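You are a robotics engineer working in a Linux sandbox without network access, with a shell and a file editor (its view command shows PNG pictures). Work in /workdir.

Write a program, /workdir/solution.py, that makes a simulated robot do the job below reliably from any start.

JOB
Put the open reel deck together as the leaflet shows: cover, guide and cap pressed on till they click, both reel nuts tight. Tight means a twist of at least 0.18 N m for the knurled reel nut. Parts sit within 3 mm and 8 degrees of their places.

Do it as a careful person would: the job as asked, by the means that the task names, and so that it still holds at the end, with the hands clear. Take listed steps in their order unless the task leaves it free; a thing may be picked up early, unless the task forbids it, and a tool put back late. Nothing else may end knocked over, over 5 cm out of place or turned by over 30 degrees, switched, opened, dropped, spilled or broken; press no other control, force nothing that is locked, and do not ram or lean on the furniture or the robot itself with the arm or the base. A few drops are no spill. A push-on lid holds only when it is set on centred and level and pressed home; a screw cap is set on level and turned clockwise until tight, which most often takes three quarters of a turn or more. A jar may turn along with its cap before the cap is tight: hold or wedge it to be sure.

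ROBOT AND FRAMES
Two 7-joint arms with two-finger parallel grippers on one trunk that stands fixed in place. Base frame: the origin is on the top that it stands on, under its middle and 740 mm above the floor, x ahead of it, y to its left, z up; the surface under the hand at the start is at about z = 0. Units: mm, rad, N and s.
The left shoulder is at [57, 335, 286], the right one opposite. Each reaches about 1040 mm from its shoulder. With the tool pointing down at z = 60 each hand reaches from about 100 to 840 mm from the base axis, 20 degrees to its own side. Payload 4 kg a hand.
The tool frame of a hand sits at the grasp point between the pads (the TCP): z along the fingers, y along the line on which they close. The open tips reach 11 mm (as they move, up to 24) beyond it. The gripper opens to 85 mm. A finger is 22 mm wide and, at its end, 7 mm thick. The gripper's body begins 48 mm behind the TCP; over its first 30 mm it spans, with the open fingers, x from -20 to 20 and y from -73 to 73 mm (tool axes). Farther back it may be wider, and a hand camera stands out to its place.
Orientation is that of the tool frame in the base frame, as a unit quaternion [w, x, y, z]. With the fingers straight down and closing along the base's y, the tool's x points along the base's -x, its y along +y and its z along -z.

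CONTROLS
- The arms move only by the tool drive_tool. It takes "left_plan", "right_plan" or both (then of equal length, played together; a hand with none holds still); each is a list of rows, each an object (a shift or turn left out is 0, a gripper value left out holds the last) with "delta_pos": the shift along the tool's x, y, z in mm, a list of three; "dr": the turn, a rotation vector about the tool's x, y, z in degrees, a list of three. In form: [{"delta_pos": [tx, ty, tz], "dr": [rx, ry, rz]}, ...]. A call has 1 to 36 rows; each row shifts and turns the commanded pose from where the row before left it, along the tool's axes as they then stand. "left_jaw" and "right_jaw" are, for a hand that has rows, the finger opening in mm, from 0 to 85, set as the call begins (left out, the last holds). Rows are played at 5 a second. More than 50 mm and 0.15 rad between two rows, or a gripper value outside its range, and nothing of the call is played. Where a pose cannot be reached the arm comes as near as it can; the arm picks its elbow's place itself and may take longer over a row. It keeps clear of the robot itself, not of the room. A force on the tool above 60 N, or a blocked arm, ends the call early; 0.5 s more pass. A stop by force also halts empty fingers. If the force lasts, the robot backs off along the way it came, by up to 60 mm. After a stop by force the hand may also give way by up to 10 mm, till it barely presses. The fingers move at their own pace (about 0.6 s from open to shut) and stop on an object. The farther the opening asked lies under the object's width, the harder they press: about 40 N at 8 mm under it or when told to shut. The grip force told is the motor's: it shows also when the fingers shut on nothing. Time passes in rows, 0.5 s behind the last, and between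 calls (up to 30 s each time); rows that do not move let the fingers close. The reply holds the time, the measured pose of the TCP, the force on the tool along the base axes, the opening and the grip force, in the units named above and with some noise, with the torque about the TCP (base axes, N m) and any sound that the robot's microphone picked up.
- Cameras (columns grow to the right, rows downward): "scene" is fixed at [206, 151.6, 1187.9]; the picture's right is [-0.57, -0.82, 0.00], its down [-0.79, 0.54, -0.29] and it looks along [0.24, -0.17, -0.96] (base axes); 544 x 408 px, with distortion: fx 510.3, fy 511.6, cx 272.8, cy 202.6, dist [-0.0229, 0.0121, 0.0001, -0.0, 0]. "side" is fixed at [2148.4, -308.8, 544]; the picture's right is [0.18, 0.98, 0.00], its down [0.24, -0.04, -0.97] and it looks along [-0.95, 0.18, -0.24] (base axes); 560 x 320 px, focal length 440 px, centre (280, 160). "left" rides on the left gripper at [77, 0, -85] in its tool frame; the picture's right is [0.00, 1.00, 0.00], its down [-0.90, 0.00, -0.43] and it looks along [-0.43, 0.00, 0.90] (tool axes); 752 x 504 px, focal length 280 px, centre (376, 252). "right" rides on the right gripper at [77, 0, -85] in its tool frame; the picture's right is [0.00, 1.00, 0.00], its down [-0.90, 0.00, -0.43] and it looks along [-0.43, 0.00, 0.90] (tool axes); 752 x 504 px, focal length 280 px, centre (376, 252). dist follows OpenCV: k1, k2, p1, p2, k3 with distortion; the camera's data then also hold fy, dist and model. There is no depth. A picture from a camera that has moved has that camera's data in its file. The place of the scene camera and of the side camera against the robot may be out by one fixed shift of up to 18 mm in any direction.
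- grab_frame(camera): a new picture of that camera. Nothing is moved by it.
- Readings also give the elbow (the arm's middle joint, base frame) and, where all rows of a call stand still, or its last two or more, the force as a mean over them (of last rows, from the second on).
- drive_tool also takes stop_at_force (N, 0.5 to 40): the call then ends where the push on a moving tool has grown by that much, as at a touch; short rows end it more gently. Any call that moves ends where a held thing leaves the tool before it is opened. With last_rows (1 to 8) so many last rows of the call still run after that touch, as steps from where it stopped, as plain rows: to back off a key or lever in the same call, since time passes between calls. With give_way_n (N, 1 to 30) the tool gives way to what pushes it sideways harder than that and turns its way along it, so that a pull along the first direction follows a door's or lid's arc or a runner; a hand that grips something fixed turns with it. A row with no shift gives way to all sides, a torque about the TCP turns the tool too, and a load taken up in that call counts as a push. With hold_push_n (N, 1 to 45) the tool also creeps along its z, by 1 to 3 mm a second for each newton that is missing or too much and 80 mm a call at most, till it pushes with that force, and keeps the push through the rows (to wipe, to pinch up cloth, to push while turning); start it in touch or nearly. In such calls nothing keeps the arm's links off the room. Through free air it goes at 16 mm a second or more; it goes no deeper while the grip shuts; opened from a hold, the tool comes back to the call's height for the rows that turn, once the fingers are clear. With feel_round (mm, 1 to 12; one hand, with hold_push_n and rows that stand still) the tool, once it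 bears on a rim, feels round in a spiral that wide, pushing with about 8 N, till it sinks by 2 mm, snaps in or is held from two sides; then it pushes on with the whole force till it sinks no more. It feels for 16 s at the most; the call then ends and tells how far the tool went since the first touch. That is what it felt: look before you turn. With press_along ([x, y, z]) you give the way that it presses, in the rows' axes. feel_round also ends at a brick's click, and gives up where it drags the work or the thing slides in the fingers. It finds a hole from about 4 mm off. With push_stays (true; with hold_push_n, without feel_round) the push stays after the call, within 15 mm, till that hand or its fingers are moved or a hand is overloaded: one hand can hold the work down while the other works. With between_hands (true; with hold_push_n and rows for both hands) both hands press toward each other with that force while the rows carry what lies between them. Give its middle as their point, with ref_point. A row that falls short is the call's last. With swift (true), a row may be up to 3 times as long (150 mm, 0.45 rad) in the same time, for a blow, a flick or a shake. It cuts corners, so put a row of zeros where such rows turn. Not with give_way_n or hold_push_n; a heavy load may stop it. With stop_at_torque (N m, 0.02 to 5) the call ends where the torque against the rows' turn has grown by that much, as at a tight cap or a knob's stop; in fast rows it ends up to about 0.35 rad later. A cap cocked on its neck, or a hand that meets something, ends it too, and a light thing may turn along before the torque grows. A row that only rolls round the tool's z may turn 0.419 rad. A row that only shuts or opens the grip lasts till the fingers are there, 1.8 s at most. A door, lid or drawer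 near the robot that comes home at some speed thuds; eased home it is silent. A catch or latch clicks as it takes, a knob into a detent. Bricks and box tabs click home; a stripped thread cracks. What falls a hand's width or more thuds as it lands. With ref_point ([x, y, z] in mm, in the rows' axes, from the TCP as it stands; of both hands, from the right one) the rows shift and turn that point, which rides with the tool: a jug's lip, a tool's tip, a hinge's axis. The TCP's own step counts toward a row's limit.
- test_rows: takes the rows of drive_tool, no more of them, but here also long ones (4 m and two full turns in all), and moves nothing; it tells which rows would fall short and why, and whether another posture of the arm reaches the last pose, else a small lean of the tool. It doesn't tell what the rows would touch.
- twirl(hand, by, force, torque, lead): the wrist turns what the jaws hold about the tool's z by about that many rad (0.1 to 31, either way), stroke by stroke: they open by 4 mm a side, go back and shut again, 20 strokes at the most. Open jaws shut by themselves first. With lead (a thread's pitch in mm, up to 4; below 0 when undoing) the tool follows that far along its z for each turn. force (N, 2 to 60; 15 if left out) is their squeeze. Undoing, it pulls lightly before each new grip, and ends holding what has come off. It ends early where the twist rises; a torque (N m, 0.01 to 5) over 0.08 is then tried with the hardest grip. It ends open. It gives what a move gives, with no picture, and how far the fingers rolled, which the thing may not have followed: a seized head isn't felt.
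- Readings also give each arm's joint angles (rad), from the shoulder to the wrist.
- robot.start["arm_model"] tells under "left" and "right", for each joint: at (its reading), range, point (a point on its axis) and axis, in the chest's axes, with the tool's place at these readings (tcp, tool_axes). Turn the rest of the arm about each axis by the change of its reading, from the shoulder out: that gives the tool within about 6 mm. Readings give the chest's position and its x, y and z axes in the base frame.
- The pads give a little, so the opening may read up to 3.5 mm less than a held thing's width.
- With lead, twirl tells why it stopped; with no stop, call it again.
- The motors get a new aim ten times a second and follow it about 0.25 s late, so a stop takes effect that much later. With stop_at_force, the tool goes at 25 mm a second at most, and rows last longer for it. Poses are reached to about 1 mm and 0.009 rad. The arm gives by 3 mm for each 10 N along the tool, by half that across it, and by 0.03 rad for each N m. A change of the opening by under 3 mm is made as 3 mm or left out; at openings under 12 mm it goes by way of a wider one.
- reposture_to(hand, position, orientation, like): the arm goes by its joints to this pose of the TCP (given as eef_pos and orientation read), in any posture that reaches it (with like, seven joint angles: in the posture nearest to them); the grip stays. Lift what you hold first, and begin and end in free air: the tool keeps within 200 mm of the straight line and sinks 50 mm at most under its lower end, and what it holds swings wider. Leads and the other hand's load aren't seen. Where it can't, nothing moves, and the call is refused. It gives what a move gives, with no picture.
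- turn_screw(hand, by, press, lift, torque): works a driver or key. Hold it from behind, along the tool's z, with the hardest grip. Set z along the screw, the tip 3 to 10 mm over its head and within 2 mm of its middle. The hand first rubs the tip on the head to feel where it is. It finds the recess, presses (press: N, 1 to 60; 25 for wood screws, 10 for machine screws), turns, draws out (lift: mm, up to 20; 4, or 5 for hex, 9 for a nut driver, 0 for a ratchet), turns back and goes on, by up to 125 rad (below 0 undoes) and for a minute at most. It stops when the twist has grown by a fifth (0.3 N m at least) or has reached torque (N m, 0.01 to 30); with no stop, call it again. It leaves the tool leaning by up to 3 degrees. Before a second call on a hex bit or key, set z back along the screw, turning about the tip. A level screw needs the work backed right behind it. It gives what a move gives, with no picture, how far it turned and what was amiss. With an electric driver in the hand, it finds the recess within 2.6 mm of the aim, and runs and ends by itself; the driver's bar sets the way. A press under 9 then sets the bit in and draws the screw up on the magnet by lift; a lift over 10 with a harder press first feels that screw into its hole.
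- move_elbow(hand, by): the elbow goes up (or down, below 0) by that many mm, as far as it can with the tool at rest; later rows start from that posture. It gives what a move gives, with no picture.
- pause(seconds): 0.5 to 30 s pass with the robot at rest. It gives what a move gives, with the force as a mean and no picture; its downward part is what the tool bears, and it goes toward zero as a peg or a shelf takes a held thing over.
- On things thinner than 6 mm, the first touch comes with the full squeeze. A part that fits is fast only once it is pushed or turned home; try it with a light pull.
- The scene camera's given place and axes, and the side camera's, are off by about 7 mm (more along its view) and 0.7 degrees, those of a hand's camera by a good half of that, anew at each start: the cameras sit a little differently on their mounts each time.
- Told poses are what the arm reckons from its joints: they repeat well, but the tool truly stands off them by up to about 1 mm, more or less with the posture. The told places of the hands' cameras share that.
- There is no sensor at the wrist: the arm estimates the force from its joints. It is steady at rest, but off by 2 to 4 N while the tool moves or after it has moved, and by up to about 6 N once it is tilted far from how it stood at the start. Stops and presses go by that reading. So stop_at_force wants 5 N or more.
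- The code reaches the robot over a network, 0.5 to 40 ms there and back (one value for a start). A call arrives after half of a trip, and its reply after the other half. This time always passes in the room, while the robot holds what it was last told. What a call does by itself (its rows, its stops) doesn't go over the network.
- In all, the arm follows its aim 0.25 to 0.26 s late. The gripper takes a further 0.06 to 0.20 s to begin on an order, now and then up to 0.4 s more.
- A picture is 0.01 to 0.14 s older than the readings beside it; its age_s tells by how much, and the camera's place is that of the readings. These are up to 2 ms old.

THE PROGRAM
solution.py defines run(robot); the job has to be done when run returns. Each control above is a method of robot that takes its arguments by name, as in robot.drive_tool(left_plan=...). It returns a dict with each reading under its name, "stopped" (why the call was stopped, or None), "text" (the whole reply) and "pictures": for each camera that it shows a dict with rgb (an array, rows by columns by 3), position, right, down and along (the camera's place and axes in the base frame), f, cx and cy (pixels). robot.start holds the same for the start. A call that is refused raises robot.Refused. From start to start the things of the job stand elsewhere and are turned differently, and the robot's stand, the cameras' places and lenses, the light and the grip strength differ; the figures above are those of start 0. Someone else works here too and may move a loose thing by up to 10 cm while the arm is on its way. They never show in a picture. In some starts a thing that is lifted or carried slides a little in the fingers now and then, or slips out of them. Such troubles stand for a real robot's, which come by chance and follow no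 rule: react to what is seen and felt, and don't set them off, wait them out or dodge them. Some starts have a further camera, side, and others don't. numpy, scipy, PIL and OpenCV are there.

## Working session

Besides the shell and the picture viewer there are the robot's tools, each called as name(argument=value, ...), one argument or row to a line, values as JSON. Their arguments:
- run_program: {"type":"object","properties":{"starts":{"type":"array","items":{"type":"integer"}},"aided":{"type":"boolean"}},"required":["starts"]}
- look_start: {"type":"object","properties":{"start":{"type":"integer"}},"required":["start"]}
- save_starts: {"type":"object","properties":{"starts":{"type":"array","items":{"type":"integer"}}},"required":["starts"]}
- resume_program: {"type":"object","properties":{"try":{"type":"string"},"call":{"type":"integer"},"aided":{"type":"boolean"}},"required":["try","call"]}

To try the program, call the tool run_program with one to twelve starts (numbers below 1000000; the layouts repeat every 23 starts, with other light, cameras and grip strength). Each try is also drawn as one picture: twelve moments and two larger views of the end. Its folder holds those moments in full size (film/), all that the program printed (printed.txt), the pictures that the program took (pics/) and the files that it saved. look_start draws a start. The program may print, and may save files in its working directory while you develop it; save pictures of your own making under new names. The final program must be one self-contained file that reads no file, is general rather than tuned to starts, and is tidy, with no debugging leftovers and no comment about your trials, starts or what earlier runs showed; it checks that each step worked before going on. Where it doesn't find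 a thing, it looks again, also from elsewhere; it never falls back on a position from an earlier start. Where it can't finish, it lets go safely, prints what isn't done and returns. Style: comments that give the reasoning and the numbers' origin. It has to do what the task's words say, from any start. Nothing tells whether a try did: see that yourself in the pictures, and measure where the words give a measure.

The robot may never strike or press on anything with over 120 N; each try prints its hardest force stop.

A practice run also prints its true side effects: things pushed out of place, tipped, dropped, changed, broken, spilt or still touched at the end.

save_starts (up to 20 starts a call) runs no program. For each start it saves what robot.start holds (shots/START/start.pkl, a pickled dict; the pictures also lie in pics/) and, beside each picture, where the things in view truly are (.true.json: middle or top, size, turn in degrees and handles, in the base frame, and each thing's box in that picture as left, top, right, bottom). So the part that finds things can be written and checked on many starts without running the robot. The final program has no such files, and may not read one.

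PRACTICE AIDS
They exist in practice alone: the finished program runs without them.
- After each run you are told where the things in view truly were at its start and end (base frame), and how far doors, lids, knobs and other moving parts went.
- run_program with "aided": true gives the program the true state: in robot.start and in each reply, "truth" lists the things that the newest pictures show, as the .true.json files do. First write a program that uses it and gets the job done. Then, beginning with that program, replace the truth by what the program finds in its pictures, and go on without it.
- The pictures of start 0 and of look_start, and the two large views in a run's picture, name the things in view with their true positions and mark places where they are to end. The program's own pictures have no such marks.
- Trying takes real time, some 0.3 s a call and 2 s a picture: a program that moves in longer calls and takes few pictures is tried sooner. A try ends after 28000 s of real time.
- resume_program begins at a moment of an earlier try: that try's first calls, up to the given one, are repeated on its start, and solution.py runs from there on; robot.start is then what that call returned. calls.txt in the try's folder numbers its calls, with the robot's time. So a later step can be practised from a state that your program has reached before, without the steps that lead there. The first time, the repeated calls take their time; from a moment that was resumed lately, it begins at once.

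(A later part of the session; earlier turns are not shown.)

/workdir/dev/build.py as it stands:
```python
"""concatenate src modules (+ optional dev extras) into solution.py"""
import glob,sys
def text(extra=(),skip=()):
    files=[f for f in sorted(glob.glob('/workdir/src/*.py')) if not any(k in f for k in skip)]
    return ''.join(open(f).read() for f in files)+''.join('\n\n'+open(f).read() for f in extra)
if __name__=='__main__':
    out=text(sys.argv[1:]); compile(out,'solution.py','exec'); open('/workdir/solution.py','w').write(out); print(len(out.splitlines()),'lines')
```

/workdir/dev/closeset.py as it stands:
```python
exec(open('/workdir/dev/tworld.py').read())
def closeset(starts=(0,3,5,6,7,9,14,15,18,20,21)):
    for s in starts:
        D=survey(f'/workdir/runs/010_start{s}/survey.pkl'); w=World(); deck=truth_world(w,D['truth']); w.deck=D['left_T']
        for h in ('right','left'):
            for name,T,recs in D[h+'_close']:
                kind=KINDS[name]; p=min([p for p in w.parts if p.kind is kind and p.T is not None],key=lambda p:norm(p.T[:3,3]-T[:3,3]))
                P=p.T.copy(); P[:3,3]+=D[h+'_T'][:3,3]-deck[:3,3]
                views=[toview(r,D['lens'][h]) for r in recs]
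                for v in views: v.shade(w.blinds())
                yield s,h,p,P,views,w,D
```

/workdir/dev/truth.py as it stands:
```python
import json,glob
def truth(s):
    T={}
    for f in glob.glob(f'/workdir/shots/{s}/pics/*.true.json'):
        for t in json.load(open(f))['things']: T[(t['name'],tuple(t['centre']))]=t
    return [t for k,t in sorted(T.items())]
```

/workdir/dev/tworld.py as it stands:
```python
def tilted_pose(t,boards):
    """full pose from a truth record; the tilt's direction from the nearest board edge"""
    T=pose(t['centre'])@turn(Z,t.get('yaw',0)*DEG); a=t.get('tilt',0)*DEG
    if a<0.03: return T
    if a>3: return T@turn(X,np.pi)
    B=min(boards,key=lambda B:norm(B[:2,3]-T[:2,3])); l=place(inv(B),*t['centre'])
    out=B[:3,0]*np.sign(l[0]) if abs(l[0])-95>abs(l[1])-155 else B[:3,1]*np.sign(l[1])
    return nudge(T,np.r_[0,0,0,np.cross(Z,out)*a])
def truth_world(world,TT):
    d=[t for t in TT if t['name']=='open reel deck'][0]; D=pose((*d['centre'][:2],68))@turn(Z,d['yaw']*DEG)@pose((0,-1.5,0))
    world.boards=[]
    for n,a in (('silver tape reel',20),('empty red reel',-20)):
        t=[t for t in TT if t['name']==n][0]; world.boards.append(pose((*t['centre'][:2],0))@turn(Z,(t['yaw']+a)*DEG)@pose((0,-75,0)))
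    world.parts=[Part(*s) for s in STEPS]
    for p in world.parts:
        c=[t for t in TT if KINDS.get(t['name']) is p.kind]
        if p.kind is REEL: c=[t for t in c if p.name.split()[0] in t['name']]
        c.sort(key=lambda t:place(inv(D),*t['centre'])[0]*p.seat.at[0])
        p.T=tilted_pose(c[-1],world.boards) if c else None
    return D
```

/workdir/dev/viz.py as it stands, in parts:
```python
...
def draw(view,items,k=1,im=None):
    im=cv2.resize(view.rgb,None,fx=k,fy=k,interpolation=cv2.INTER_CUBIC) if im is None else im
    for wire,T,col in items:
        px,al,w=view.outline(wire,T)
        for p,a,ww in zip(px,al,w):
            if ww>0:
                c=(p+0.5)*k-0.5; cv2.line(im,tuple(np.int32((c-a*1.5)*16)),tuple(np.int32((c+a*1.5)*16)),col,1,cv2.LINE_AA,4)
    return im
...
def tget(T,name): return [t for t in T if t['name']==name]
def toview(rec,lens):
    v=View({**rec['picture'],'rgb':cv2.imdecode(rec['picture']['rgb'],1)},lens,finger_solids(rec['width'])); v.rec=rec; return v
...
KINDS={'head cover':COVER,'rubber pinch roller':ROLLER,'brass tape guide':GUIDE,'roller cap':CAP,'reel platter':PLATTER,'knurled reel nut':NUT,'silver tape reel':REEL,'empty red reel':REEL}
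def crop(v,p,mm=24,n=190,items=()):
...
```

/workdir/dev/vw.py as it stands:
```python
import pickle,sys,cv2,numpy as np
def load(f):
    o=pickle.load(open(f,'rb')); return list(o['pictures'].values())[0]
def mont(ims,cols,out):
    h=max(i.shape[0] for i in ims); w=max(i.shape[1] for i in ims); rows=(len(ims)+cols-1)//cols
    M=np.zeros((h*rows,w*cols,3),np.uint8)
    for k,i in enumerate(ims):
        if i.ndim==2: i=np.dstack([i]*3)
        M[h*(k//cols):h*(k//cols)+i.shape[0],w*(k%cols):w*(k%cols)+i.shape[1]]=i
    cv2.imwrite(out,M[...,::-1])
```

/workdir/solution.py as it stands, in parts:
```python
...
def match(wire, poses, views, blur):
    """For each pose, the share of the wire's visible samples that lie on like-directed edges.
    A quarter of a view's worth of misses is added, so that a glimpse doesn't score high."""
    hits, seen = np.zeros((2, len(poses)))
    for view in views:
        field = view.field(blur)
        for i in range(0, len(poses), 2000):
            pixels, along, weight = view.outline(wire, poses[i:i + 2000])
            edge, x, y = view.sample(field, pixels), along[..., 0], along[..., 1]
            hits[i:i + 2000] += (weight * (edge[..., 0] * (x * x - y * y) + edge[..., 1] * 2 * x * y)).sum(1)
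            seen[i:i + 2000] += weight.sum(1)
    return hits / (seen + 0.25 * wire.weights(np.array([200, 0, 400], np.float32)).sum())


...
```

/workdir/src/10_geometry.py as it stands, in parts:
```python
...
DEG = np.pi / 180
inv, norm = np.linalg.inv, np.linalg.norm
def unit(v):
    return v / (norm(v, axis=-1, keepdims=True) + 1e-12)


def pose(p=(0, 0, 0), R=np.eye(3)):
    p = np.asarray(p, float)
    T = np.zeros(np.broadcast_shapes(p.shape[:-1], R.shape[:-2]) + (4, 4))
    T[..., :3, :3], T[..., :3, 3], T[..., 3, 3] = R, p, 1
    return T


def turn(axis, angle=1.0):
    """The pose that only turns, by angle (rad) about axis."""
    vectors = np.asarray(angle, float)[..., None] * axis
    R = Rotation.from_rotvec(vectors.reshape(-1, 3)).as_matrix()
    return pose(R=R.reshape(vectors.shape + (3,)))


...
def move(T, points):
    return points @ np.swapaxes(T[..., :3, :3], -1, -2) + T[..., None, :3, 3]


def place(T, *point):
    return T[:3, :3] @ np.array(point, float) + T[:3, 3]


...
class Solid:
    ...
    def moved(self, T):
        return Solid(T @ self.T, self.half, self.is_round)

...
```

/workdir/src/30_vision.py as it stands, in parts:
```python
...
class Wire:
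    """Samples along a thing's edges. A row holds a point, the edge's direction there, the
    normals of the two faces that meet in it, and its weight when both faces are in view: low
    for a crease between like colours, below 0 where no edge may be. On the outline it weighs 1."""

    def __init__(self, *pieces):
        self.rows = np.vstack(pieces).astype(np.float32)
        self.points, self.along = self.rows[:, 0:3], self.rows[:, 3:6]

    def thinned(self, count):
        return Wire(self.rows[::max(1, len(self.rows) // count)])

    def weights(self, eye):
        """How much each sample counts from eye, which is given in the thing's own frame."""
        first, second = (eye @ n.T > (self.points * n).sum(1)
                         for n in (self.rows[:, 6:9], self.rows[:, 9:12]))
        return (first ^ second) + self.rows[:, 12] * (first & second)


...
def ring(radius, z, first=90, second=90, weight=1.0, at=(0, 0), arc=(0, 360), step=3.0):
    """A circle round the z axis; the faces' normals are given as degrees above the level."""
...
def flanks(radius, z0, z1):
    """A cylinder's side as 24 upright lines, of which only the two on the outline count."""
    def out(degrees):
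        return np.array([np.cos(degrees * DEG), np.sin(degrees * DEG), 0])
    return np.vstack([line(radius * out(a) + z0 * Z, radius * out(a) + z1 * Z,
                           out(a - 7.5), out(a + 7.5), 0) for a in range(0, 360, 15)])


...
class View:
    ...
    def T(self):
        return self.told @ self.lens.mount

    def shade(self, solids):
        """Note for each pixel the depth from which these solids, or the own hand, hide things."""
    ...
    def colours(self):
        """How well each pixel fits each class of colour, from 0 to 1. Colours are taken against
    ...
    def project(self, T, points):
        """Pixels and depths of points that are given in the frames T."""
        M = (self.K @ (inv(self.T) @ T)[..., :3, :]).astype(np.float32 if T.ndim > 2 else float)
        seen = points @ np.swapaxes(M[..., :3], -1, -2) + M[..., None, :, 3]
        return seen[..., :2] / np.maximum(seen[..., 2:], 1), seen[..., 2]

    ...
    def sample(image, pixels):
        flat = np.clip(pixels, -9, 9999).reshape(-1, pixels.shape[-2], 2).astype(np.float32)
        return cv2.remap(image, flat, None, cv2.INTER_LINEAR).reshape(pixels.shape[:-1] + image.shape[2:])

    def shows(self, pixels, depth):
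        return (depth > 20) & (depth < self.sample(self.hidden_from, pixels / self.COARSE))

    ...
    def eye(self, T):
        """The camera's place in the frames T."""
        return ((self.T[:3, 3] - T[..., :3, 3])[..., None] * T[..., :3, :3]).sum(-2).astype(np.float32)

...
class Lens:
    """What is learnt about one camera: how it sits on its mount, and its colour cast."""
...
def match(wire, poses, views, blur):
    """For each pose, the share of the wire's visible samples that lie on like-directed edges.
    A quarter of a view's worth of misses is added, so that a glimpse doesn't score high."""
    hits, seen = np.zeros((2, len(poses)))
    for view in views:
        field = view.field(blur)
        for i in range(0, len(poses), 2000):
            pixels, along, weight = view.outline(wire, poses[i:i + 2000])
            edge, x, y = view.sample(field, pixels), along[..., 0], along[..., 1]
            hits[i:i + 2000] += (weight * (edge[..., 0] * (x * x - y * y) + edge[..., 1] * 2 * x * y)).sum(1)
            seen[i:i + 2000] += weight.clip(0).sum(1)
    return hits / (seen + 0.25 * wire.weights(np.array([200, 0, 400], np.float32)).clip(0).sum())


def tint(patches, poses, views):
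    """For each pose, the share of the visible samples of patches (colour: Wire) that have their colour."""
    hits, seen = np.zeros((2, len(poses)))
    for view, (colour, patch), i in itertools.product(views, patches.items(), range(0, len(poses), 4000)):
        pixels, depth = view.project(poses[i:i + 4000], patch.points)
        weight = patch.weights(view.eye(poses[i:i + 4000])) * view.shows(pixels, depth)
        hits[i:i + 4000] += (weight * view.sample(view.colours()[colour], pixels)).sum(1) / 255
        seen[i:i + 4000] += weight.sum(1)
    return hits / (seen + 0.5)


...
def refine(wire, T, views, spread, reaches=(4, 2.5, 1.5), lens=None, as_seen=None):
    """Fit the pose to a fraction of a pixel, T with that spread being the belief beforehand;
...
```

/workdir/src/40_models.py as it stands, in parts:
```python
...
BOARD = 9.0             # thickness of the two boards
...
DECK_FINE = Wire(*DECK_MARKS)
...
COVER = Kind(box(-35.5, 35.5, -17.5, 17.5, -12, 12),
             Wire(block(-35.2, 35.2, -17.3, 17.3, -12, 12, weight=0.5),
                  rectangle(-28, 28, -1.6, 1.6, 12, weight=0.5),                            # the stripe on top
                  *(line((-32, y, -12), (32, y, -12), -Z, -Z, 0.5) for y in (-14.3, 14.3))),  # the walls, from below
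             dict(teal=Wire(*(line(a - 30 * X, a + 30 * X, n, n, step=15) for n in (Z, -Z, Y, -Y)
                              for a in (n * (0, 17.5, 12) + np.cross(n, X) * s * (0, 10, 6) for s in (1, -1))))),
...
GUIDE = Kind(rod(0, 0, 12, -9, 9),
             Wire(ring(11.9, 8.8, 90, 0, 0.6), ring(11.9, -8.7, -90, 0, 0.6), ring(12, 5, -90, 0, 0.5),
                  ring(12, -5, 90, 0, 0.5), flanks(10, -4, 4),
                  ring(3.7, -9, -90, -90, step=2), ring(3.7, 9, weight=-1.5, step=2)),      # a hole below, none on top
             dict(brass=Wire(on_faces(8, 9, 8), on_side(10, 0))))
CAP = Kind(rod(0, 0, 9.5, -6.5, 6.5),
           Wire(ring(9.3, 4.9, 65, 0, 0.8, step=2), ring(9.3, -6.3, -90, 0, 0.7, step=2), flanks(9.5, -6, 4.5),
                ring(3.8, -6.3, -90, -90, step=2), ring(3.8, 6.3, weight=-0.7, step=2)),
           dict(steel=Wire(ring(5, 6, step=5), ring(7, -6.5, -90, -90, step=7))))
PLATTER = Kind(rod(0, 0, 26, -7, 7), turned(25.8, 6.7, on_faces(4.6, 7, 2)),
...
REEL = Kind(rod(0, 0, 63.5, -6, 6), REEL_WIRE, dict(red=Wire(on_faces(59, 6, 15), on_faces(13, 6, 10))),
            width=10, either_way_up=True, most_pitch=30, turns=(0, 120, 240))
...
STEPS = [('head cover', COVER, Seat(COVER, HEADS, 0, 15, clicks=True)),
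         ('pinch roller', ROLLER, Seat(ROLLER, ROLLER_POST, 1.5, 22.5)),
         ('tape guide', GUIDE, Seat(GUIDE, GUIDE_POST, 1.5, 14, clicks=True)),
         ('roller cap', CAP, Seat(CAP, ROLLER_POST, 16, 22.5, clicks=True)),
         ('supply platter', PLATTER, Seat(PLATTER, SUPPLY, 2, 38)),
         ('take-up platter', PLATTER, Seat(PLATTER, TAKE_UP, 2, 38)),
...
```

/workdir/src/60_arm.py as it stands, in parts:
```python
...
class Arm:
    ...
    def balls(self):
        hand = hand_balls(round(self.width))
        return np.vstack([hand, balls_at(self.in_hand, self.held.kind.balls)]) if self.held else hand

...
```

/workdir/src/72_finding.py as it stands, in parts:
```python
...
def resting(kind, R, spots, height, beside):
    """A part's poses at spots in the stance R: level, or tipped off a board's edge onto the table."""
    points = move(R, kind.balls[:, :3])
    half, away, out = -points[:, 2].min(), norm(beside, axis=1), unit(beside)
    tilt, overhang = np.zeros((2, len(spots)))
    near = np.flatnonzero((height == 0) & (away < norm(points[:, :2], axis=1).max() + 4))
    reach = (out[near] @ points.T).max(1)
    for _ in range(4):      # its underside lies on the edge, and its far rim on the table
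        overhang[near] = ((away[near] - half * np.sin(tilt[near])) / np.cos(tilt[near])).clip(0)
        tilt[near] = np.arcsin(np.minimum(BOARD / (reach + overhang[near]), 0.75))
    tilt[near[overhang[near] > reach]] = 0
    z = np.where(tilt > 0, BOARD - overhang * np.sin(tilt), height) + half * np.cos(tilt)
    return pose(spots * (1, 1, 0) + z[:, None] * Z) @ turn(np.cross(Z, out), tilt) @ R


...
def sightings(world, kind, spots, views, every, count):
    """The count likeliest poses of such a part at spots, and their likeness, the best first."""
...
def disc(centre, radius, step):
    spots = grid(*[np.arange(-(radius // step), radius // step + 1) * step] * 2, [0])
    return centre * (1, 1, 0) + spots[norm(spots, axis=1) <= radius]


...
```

View /tmp/cap.png

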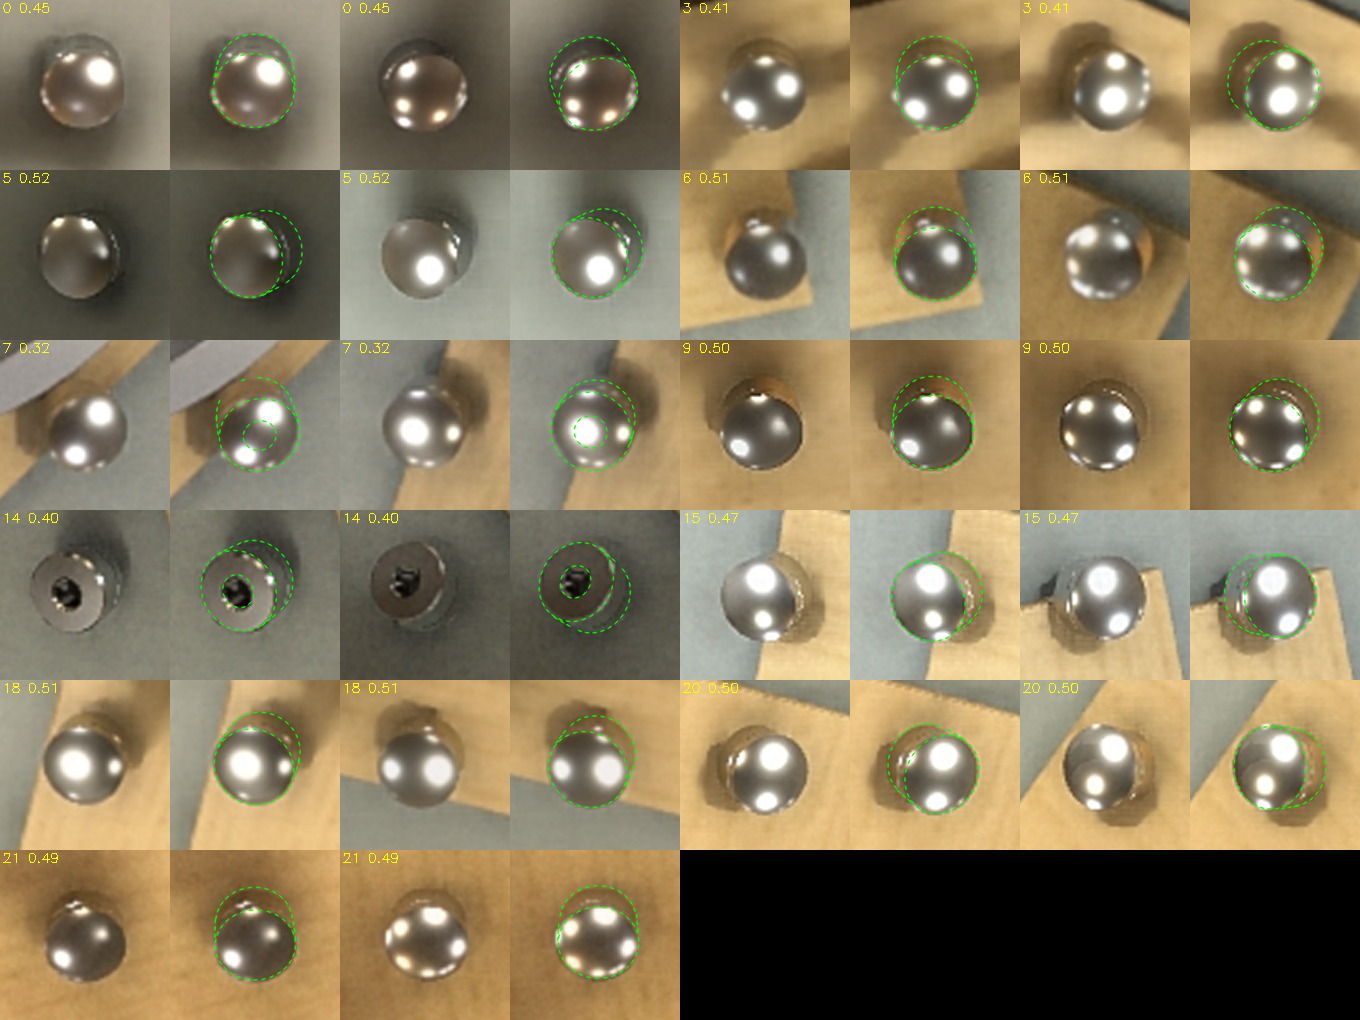

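View /tmp/guide.png

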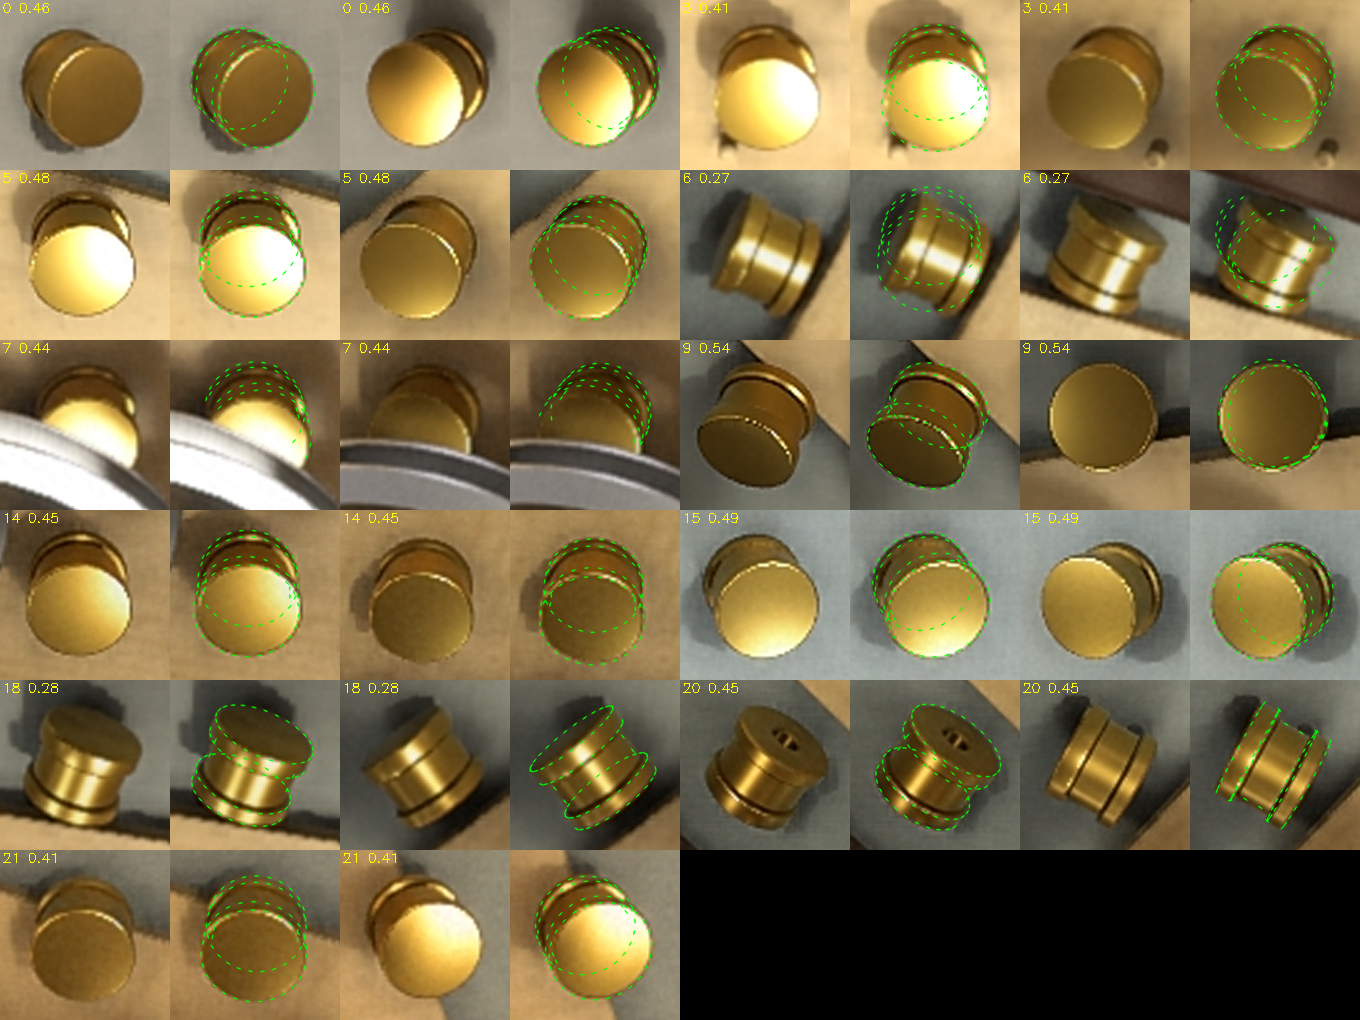

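```bash
cd /workdir; cat > /tmp/patch.py <<'EOF'
import re
def sub(f,a,b):
    s=open(f).read(); assert s.count(a)==1,(f,a,s.count(a)); open(f,'w').write(s.replace(a,b))
EOF
cat > /tmp/p.py <<'EOF'
exec(open('/tmp/patch.py').read())
sub('src/40_models.py','''             Wire(ring(11.9, 8.8, 90, 0, 0.6), ring(11.9, -8.7, -90, 0, 0.6), ring(12, 5, -90, 0, 0.5),
                  ring(12, -5, 90, 0, 0.5), flanks(10, -4, 4),
                  ring(3.7, -9, -90, -90, step=2), ring(3.7, 9, weight=-1.5, step=2)),      # a hole below, none on top
''','''             Wire(ring(11.9, 8.8, 90, 0, 0.6), ring(11.9, -8.7, -90, 0, 0.6), ring(11.8, 5, 0, 0, 0.5),
                  ring(11.8, -5, 0, 0, 0.5), flanks(10, -4, 4)),
''')
sub('src/40_models.py','''           Wire(ring(9.3, 4.9, 65, 0, 0.8, step=2), ring(9.3, -6.3, -90, 0, 0.7, step=2), flanks(9.5, -6, 4.5),
                ring(3.8, -6.3, -90, -90, step=2), ring(3.8, 6.3, weight=-0.7, step=2)),
''','''           Wire(ring(9.3, 4.9, 65, 0, step=1.5), ring(9.3, -6.3, -90, -90, step=2), ring(9.3, -6.3, 0, 0, 0.7),
                flanks(9.5, -6, 4.5), ring(3.8, -6.3, -90, -90, step=2)),
''')
sub('src/30_vision.py','''its weight when both faces are in view: low
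    for a crease between like colours, below 0 where no edge may be. On the outline it weighs 1."""''','''its weight when both faces are in view: low
    for a crease between like colours. On the outline it weighs 1."""''')
sub('src/30_vision.py',"weight.clip(0).sum(1)","weight.sum(1)")
sub('src/30_vision.py',"np.float32)).clip(0).sum())","np.float32)).sum())")
sub('src/72_finding.py','''    """A part's poses at spots in the stance R: level, or tipped off a board's edge onto the table."""
    points = move(R, kind.balls[:, :3])
    half, away, out = -points[:, 2].min(), norm(beside, axis=1), unit(beside)
    tilt, overhang = np.zeros((2, len(spots)))
    near = np.flatnonzero((height == 0) & (away < norm(points[:, :2], axis=1).max() + 4))
    reach = (out[near] @ points.T).max(1)
    for _ in range(4):      # its underside lies on the edge, and its far rim on the table
        overhang[near] = ((away[near] - half * np.sin(tilt[near])) / np.cos(tilt[near])).clip(0)
        tilt[near] = np.arcsin(np.minimum(BOARD / (reach + overhang[near]), 0.75))
    tilt[near[overhang[near] > reach]] = 0
    z = np.where(tilt > 0, BOARD - overhang * np.sin(tilt), height) + half * np.cos(tilt)
    return pose(spots * (1, 1, 0) + z[:, None] * Z) @ turn(np.cross(Z, out), tilt) @ R
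''','''    """A part's poses at spots in the stance R: level, and tipped off a board's edge onto the table."""
    points = move(R, kind.balls[:, :3])
    half, spots = -points[:, 2].min(), spots * (1, 1, 0)
    near = (height == 0) & (norm(beside, axis=1) < norm(points[:, :2], axis=1).max() + 4)
    away, out = norm(beside[near], axis=1), unit(beside[near])
    reach, tilt = (out @ points.T).max(1), 0
    for _ in range(4):      # its underside lies on the edge, and its far rim on the table
        overhang = ((away - half * np.sin(tilt)) / np.cos(tilt)).clip(0, reach)
        tilt = np.arcsin(np.minimum(BOARD / (reach + overhang), 0.75))
    z = BOARD - overhang * np.sin(tilt) + half * np.cos(tilt)
    tipped = pose(spots[near] + z[:, None] * Z) @ turn(np.cross(Z, out), tilt)
    return np.concatenate([pose(spots + (height + half)[:, None] * Z), tipped]) @ R
''')
EOF
python3 /tmp/p.py
cat > dev/f5.py <<'EOF'
exec(open('/workdir/dev/viz.py').read()); exec(open('/workdir/dev/closeset.py').read())
def holes(kind,T,views):
    out=[]
    for end in (-1,1):
        for v in views:
            z=end*kind.height/2; facing=unit(v.eye(T)-z*Z)[2]*end
            px,d=v.project(T,np.vstack([disc(np.zeros(3),3.5,0.7)+z*Z, ring(6.5,z,step=1.5)[:,:3]])); n=len(disc(np.zeros(3),3.5,0.7))
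            val=v.sample(v.rgb,px).astype(float).mean(1)
            if facing>0.2 and v.shows(px,d).mean()>0.9: out.append(f'{"hole" if end<0 else "top"} {facing:.2f} {np.percentile(val[:n],15)/np.percentile(val[n:],15):.2f}')
    return out
for s,h,p,P,views,w,D in closeset():
    kind=p.kind
    if kind not in (CAP,GUIDE): continue
    f=sightings(w,kind,disc(P[:3,3]+(3,-2,0),14,2),views,True,1); T,sc=f[0]
    far=disc(P[:3,3],90,2.5); far=far[norm(far[:,:2]-P[:2,3],axis=1)>22]
    for q in w.parts:
        if q.T is not None and q.kind is not REEL: far=far[norm(far[:,:2]-q.T[:2,3],axis=1)>q.kind.body.half[1]+6]
    g=sightings(w,kind,far,views,True,2)
    print(s,p.name,f'{sc:.2f}',T[:3,3]-P[:3,3],f'ang {np.degrees(np.arccos(np.clip(T[:3,2]@P[:3,2],-1,1))):.0f}',holes(kind,T,views),'false',[f'{c:.2f} z{G[2,2]:.1f}' for G,c in g])
EOF
python3 dev/f5.py | sort -s -k2,2
```

```text
0 roller cap 0.43 [ 0.19  0.02 -0.9 ] ang 5 ['top 0.91 1.16', 'top 0.84 0.80'] false ['0.37 z-0.6', '0.33 z0.0']
3 roller cap 0.41 [ 0.33 -0.2  -0.1 ] ang 6 ['top 0.81 1.06', 'top 0.88 2.06'] false ['0.44 z0.0', '0.41 z0.0']
5 roller cap 0.51 [ 0.03  0.35 -0.64] ang 2 ['top 0.89 1.01', 'top 0.88 1.05'] false ['0.33 z0.1', '0.33 z0.1']
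6 roller cap 0.51 [-0.49 -0.56 -0.78] ang 5 ['top 0.92 0.91', 'top 0.85 0.75'] false ['0.36 z0.0', '0.30 z0.0']
7 roller cap 0.41 [-0.04 -0.64 -1.11] ang 11 ['top 0.87 1.22', 'top 0.95 1.73'] false ['0.45 z0.1', '0.39 z0.1']
9 roller cap 0.49 [ 0.01  0.56 -0.61] ang 3 ['top 0.86 1.10', 'top 0.87 0.69'] false ['0.33 z0.0', '0.31 z0.0']
14 roller cap 0.40 [-2.96  1.93  0.01] ang 179 ['top 0.87 0.22', 'top 0.86 0.41'] false ['0.33 z0.0', '0.32 z-0.0']
15 roller cap 0.48 [-0.25  0.74 -0.89] ang 2 ['top 0.88 1.25', 'top 0.89 1.21'] false ['0.36 z0.1', '0.36 z0.1']
18 roller cap 0.54 [-0.92  0.87 -0.38] ang 5 ['top 0.92 1.85', 'top 0.87 1.10'] false ['0.24 z0.2', '0.24 z-0.0']
20 roller cap 0.48 [-0.77 -0.7  -0.56] ang 3 ['top 0.89 1.20', 'top 0.85 1.24'] false ['0.33 z0.1', '0.33 z0.1']
21 roller cap 0.48 [-0.24 -0.28 -0.64] ang 2 ['top 0.86 1.03', 'top 0.88 0.65'] false ['0.33 z0.7', '0.30 z0.7']
0 tape guide 0.60 [ 0.9   0.21 -0.13] ang 178 ['hole 0.86 1.06', 'hole 0.89 1.42'] false ['0.05 z0.0', '0.05 z0.1']
3 tape guide 0.54 [-0.23 -0.63 -0.03] ang 2 ['top 0.87 1.16', 'top 0.88 1.09'] false ['0.11 z0.0', '0.08 z-0.0']
5 tape guide 0.60 [-0.65  1.06 -0.  ] ang 1 ['top 0.86 1.20', 'top 0.87 1.09'] false ['0.09 z-0.4', '0.08 z-0.0']
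6 tape guide 0.34 [ 0.07  0.53 -0.04] ang 177 [] false ['0.11 z0.2', '0.11 z-0.2']
7 tape guide 0.49 [ 0.12  0.39 -0.61] ang 173 [] false ['0.19 z-0.2', '0.16 z-0.1']
9 tape guide 0.64 [-0.65  1.49 -0.17] ang 178 ['hole 0.59 1.06', 'hole 0.99 1.11'] false ['0.19 z0.0', '0.16 z1.0']
14 tape guide 0.59 [-1.28  1.09 -0.2 ] ang 2 ['top 0.85 1.20', 'top 0.85 1.11'] false ['0.13 z0.0', '0.13 z0.1']
15 tape guide 0.61 [-1.06  1.22  0.37] ang 178 ['hole 0.86 1.13', 'hole 0.87 1.01'] false ['0.07 z0.1', '0.05 z0.0']
18 tape guide 0.41 [-0.75  0.46 -0.04] ang 172 ['hole 0.42 1.08'] false ['0.08 z0.1', '0.06 z0.1']
20 tape guide 0.54 [-1.05 -0.04 -1.17] ang 170 ['top 0.41 0.41'] false ['0.14 z-0.1']
21 tape guide 0.55 [-0.92  0.78  0.09] ang 1 ['top 0.88 1.04', 'top 0.87 1.32'] false ['0.07 z0.1', '0.07 z0.1']
```

```bash
cd /workdir; cat > dev/f6.py <<'EOF'
exec(open('/workdir/dev/viz.py').read())
R=pickle.load(open('runs/013_start11/rec.pkl','rb')); ims=[]
kinds={n:k for n,k,s in STEPS}; seats={n:s for n,k,s in STEPS}
for r in R:
    if r['tag']!='hover': continue
    L=Lens(); L.mount=r['mount']; v=toview(r,L); kind=kinds[r['name']]; P=r['P']
    d=tget(r['truth'],'open reel deck')
    t=min([t for t in r['truth'] if KINDS.get(t['name']) is kind],key=lambda t:norm(np.array(t['centre'])-P[:3,3]))
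    T,share=refine(kind.wire,P,[v],(1.2,1.2,1.5,0.04,0.04,0.04),(4,2.5,1.5))
    v.shade([kind.body.moved(P)]); Dk,ds=refine(DECK_FINE,r['deck'],[v],(1.5,1.5,0,0,0,0.003),(4,2.5,1.5))
    seat=seats[r['name']].T
    D0=pose((*d[0]['centre'][:2],68))@turn(Z,d[0]['yaw']*DEG)@pose((0,-1.5,0))
    true=place(inv(D0@seat),*t['centre'])
    print(f"{r['name']:16s}",r['hand'][0],'true rel',true,'told',place(inv(r['deck']@seat),*P[:3,3])-true,'inhand',place(inv(r['deck']@seat),*T[:3,3])-true,'both',place(inv(Dk@seat),*T[:3,3])-true,f'{share:.2f} {ds:.2f} tilt',t['tilt'],np.degrees(np.arccos(T[2,2])).round(1))
    im=draw(v,[(DECK_FINE,Dk,(255,0,0))]); v.shade([]); ims.append(draw(v,[(kind.wire,T,(0,255,0))],im=im)[100:480,130:620])
mont(ims[:9],3,'/tmp/a.png')
A=pickle.load(open('dev/alltruth.pkl','rb'))
print([[t['yaw'] for t in A[k] if t['name']=='head cover'] for k in A])
print(json.load(open(glob.glob('shots/0/pics/*scene.true.json')[0]))if 0 else '')
EOF
python3 dev/f6.py; python3 - <<'EOF'
import json,glob
J=json.load(open(glob.glob('/workdir/shots/0/pics/*scene.true.json')[0]))
for t in (J if isinstance(J,list) else J.get('things',J)): print({k:v for k,v in t.items() if k not in('box','pixels')} if isinstance(t,dict) else t)
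EOF
```

```text
head cover       l true rel [-0.53 -2.88 25.  ] told [ 0.67  2.99 -1.82] inhand [ 0.53  2.07 -1.36] both [-0.54  2.24 -1.36] 0.72 0.92 tilt 1 1.0
pinch roller     l true rel [-2.35  0.07 30.5 ] told [ 2.22 -0.04 -1.65] inhand [ 1.8   0.39 -0.79] both [ 1.46  0.54 -0.79] 0.19 0.74 tilt 0 0.4
roller cap       r true rel [-0.27  0.89 14.5 ] told [ 0.04 -0.14  0.56] inhand [-0.23  0.43 -0.12] both [ 0.03  0.85 -0.12] 0.60 0.68 tilt 1 1.1
supply platter   r true rel [ 1.   -0.24 46.  ] told [-0.67  0.27 -1.36] inhand [-0.7   1.26 -0.82] both [-0.78  0.67 -0.82] 0.87 0.68 tilt 0 0.3
take-up platter  l true rel [-0.38 -0.43 45.  ] told [ 0.81  0.45 -1.03] inhand [ 0.53  1.37 -0.57] both [-0.54  1.83 -0.57] 0.73 0.47 tilt 0 0.5
silver reel      r true rel [-0.41 -0.32 31.  ] told [-0.4   0.44 -1.18] inhand [-0.    0.43 -0.85] both [ 0.34 -0.27 -0.85] 0.72 0.35 tilt 0 0.3
red reel         l true rel [-1.05 -1.17 31.  ] told [ 0.97  1.16 -0.86] inhand [0.91 0.75 0.08] both [1.17 1.13 0.08] 0.61 0.06 tilt 0 0.5
supply nut       r true rel [-45.03 -94.7  -20.5 ] told [ 0.33 -0.44  0.26] inhand [ 0.7  -0.69  1.01] both [ 0.36 -0.58  1.01] 0.57 0.77 tilt 0 0.7
supply nut       r true rel [ 0.33 -0.99 18.5 ] told [ 0.02  1.   -0.31] inhand [-0.41  1.8  -0.1 ] both [-0.45  1.24 -0.1 ] 0.64 0.54 tilt 0 1.3
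take-up nut      l true rel [-205.63  -96.86  -19.5 ] told [-0.09  1.77 -0.95] inhand [ 0.36  1.38 -1.05] both [ 0.84  1.23 -1.05] 0.65 0.87 tilt 0 0.7
take-up nut      l true rel [-1.13  0.24 18.5 ] told [ 1.33 -0.49 -0.14] inhand [1.45 0.43 0.18] both [ 1.38 -0.34  0.18] 0.78 0.22 tilt 0 1.2
[[-29.0], [-24.0], [-156.0], [-50.0], [-160.0], [70.0], [96.0], [161.0], [-29.0], [-45.0], [116.0], [170.0], [110.0], [-32.0], [-97.0], [36.0], [-74.0], [-141.0], [81.0], [116.0], [20.0], [-172.0], [-92.0]]

{'name': 'open reel deck', 'centre': [507.0, 26.0, 53.0], 'size': [330.0, 254.0, 106.0], 'yaw': 43.0, 'tilt': 0, 'foot_top_z': [0.0, 106.0]}
{'name': 'reel platter', 'centre': [171.0, -179.0, 16.0], 'size': [52.0, 52.0, 14.0], 'yaw': -50.0, 'tilt': 0, 'foot_top_z': [9.0, 23.0]}
{'name': 'silver tape reel', 'centre': [237.0, -153.0, 50.0], 'size': [127.0, 125.0, 12.0], 'yaw': 33.0, 'tilt': 0, 'foot_top_z': [44.0, 56.0]}
{'name': 'reel platter', 'centre': [794.0, 301.0, 15.0], 'size': [52.0, 52.0, 14.0], 'yaw': 114.0, 'tilt': 18, 'foot_top_z': [-3.0, 32.0]}
{'name': 'empty red reel', 'centre': [680.0, 268.0, 50.0], 'size': [127.0, 125.0, 12.0], 'yaw': 68.0, 'tilt': 0, 'foot_top_z': [44.0, 56.0]}
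{'name': 'rubber pinch roller', 'centre': [918.0, 243.0, 7.0], 'size': [26.0, 26.0, 14.0], 'yaw': 91.0, 'tilt': 0, 'foot_top_z': [0.0, 14.0]}
{'name': 'knurled reel nut', 'centre': [441.0, -225.0, 18.0], 'size': [28.0, 28.0, 17.0], 'yaw': -28.0, 'tilt': 0, 'foot_top_z': [9.0, 26.0]}
{'name': 'knurled reel nut', 'centre': [690.0, 153.0, 18.0], 'size': [28.0, 28.0, 17.0], 'yaw': 20.0, 'tilt': 0, 'foot_top_z': [9.0, 26.0]}
{'name': 'roller cap', 'centre': [242.0, -339.0, 7.0], 'size': [19.0, 19.0, 13.0], 'yaw': 40.0, 'tilt': 0, 'foot_top_z': [0.0, 13.0]}
{'name': 'brass tape guide', 'centre': [161.0, -346.0, 9.0], 'size': [24.0, 24.0, 18.0], 'yaw': -63.0, 'tilt': 0, 'foot_top_z': [0.0, 18.0]}
{'name': 'head cover', 'centre': [775.0, 211.0, 21.0], 'size': [71.0, 35.0, 24.0], 'yaw': -29.0, 'tilt': 0, 'foot_top_z': [9.0, 33.0]}
{'name': 'reel board', 'centre': [297.0, -198.0, 27.0], 'size': [190.0, 310.0, 54.0], 'yaw': 53.0, 'tilt': 0, 'foot_top_z': [0.0, 54.0]}
{'name': 'blue synth lead', 'centre': [624.0, 533.0, 2.0], 'corners': [[584.0, 589.0, 2.0], [565.0, 572.0, 2.0], [674.0, 465.0, 7.0], [691.0, 483.0, 7.0]], 'top_z': 7.0}
{'name': 'green synth lead', 'centre': [656.0, 566.0, 2.0], 'corners': [[608.0, 624.0, 2.0], [597.0, 610.0, 2.0], [706.0, 498.0, 7.0], [724.0, 516.0, 7.0]], 'top_z': 7.0}
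{'name': 'white synth lead', 'centre': [689.0, 598.0, 2.0], 'corners': [[641.0, 656.0, 2.0], [630.0, 642.0, 2.0], [739.0, 531.0, 7.0], [756.0, 548.0, 7.0]], 'top_z': 7.0}
{'name': 'blue synth plug', 'centre': [697.0, 442.0, 7.0], 'size': [14.0, 14.0, 70.0], 'yaw': 45.0, 'tilt': 90, 'foot_top_z': [0.0, 14.0]}
```

View /tmp/a.png

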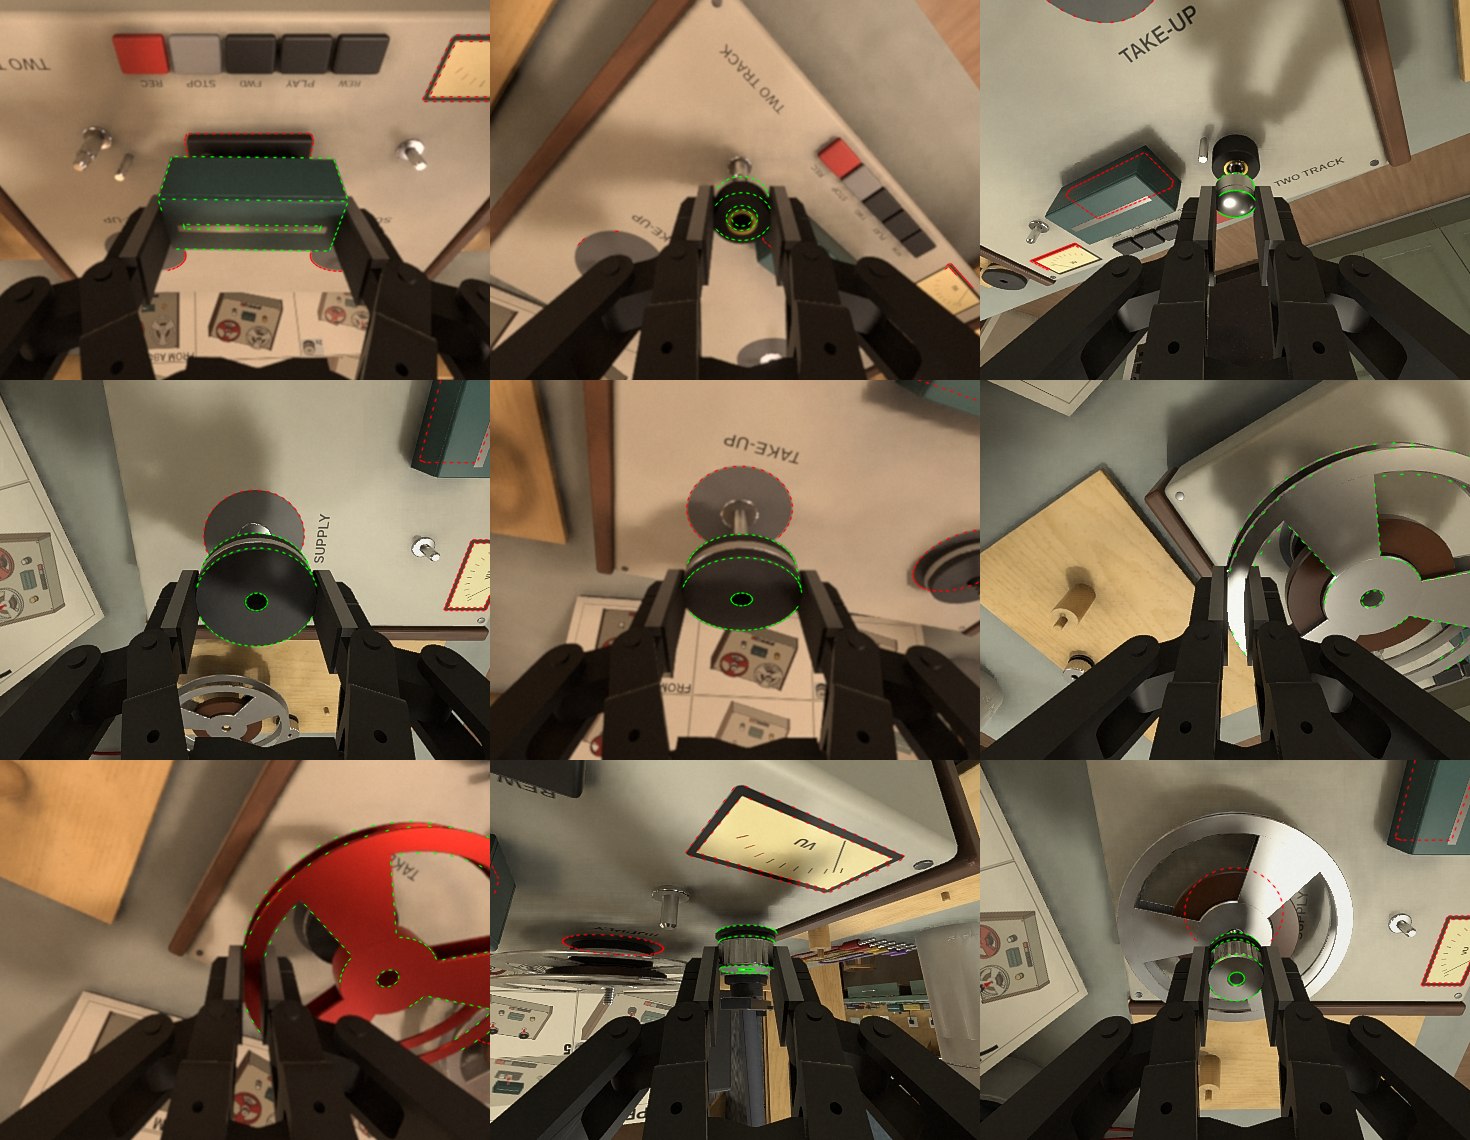

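```bash
cd /workdir; cat > dev/f7.py <<'EOF'
exec(open('/workdir/dev/viz.py').read()); exec(open('/workdir/dev/closeset.py').read())
ims=[]
for s,h,p,P,views,w,D in closeset():
    if p.kind is not COVER: continue
    for v in views:
        e=v.eye(P); a=crop(v,P[:3,3],50,220); cv2.putText(a,f'{s} eye {e[0]:.0f} {e[1]:.0f} {e[2]:.0f}',(2,12),0,0.45,(255,255,0)); ims.append(a)
mont(ims,6,'/tmp/a.png')
EOF
python3 dev/f7.py; ls start0/pics; ls /workdir/*.png /tmp/leaf* 2>/dev/null
```

```text
000_left.json
000_left.png
000_right.json
000_right.png
000_scene.json
000_scene.png
000_side.json
000_side.png
```

View /tmp/a.png

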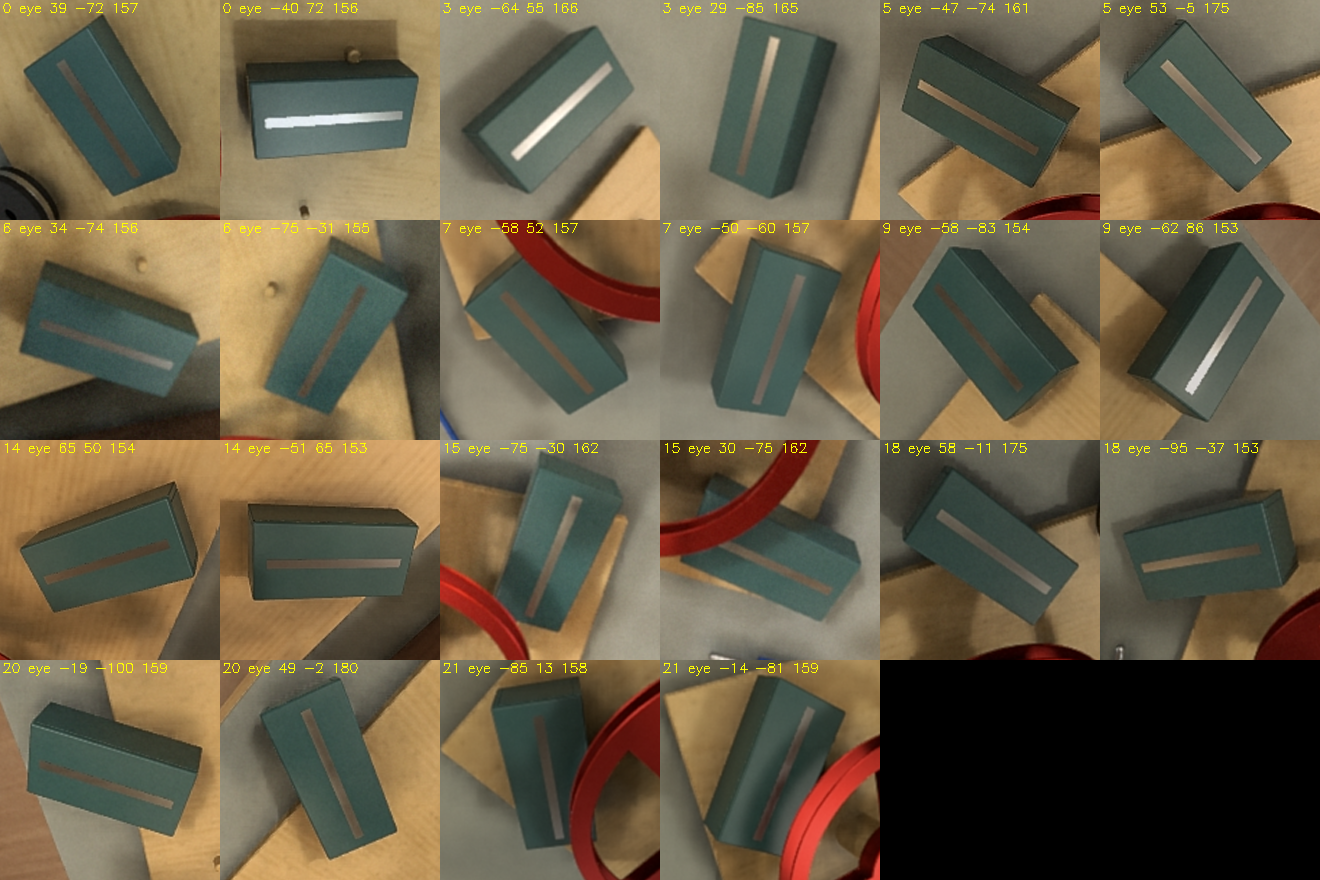

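```bash
cd /workdir; grep -E "heard|twirl|feel" runs/013_start11/printed.txt | cut -c1-520; grep -E "^[a-z].*pitch|truth \[" runs/013_start11/printed.txt | cut -c1-150
```

```text
  push 30: part [  0.9 -51.6  10.5] tilt [-0.  -0.5] F [-10.6  12.2  29.5] w 70.8 t 159 |  | ['heard: snap']
  feel: part [ 79.6 -65.9   7.2] tilt [ 0.2 -0.3] F [-0.3  1.3  0.6] w 26.1 t 202 | stopped in row 8 (left hand): it sank and bears again, or is held from two sides; the commanded pose is now the measured one | ['the left tool went since the first touch: [1.7, -0.4, -14.4]', 'stopped in row 8 (left hand): it sank and bears again, or is held from two sides; the commanded pose is now the measured one']
  push 20: part [ 77.7 -65.5  23.2] tilt [-0.5  0.6] F [-4.3 -6.4 19. ] w 18.9 t 278 |  | ['heard: snap']
  twirl: part [-79.5  48.9  39.8] tilt [0.  0.6] F [-0.5 -0.7 -0.2] w 37.5 t 593 |  | ['fingers rolled: 16.232', 'strokes: 6']
  twirl: part [-80.   49.4  37.5] tilt [0.4 0.5] F [-0.4 -1.8  0.1] w 37.5 t 665 |  | ['fingers rolled: 15.708', 'strokes: 6']
  twirl: part [90.6 48.1 50.8] tilt [-1.3 -0.1] F [0.2 0.9 0.2] w 17.7 t 814 | the grip shut on nothing | ['fingers rolled: 3.491', 'strokes: 2', 'stopped: the grip shut on nothing']
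  twirl: part [88.5 43.8 48.1] tilt [-1.3 -0.4] F [0.  0.7 0.7] w 0.0 t 835 | the grip shut on nothing | ['fingers rolled: 3.142', 'strokes: 2', 'stopped: the grip shut on nothing']
head cover left seat pitch 15 skew 0 cost 6
   truth [  0.7 -52.1  10.4] 42.0 0
pinch roller left seat pitch 0 skew 0 cost 2
   truth [ 78.4 -64.6   7.6] 87.0 0
tape guide right seat pitch 15 skew 0 cost 4
roller cap right seat pitch 15 skew 0 cost 5
   truth [ 78.1 -65.4  22.2] -68.0 0
supply platter right seat pitch 0 skew 0 cost 2
   truth [-79.8  49.3   8.2] 163.0 0
take-up platter left seat pitch 15 skew 0 cost 5
   truth [80.6 50.9  7.6] -153.0 0
silver reel right seat pitch 0 skew 0 cost 0
   truth [-79.8  49.3  21.2] 162.0 0
red reel left seat pitch 0 skew 0 cost 0
   truth [80.6 49.5 20.6] 42.0 0
supply nut right upright pitch 45 skew 0 cost 15
   truth [-125.5  -44.3    8.3] 13.0 0
supply nut right seat pitch 0 skew 0 cost 2
   staged truth [-0.9  0.2 -0.4] 0
   truth [-79.8  49.3  36.2] 135.0 0
take-up nut left upright pitch 0 skew 0 cost 9
   truth [-126.6  -40.7    7.2] 27.0 0
take-up nut left seat pitch 0 skew 0 cost 2
   staged truth [-4.1  2.1 -1.1] 0
   truth [120.8  67.    7.7] 96.0 0
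```

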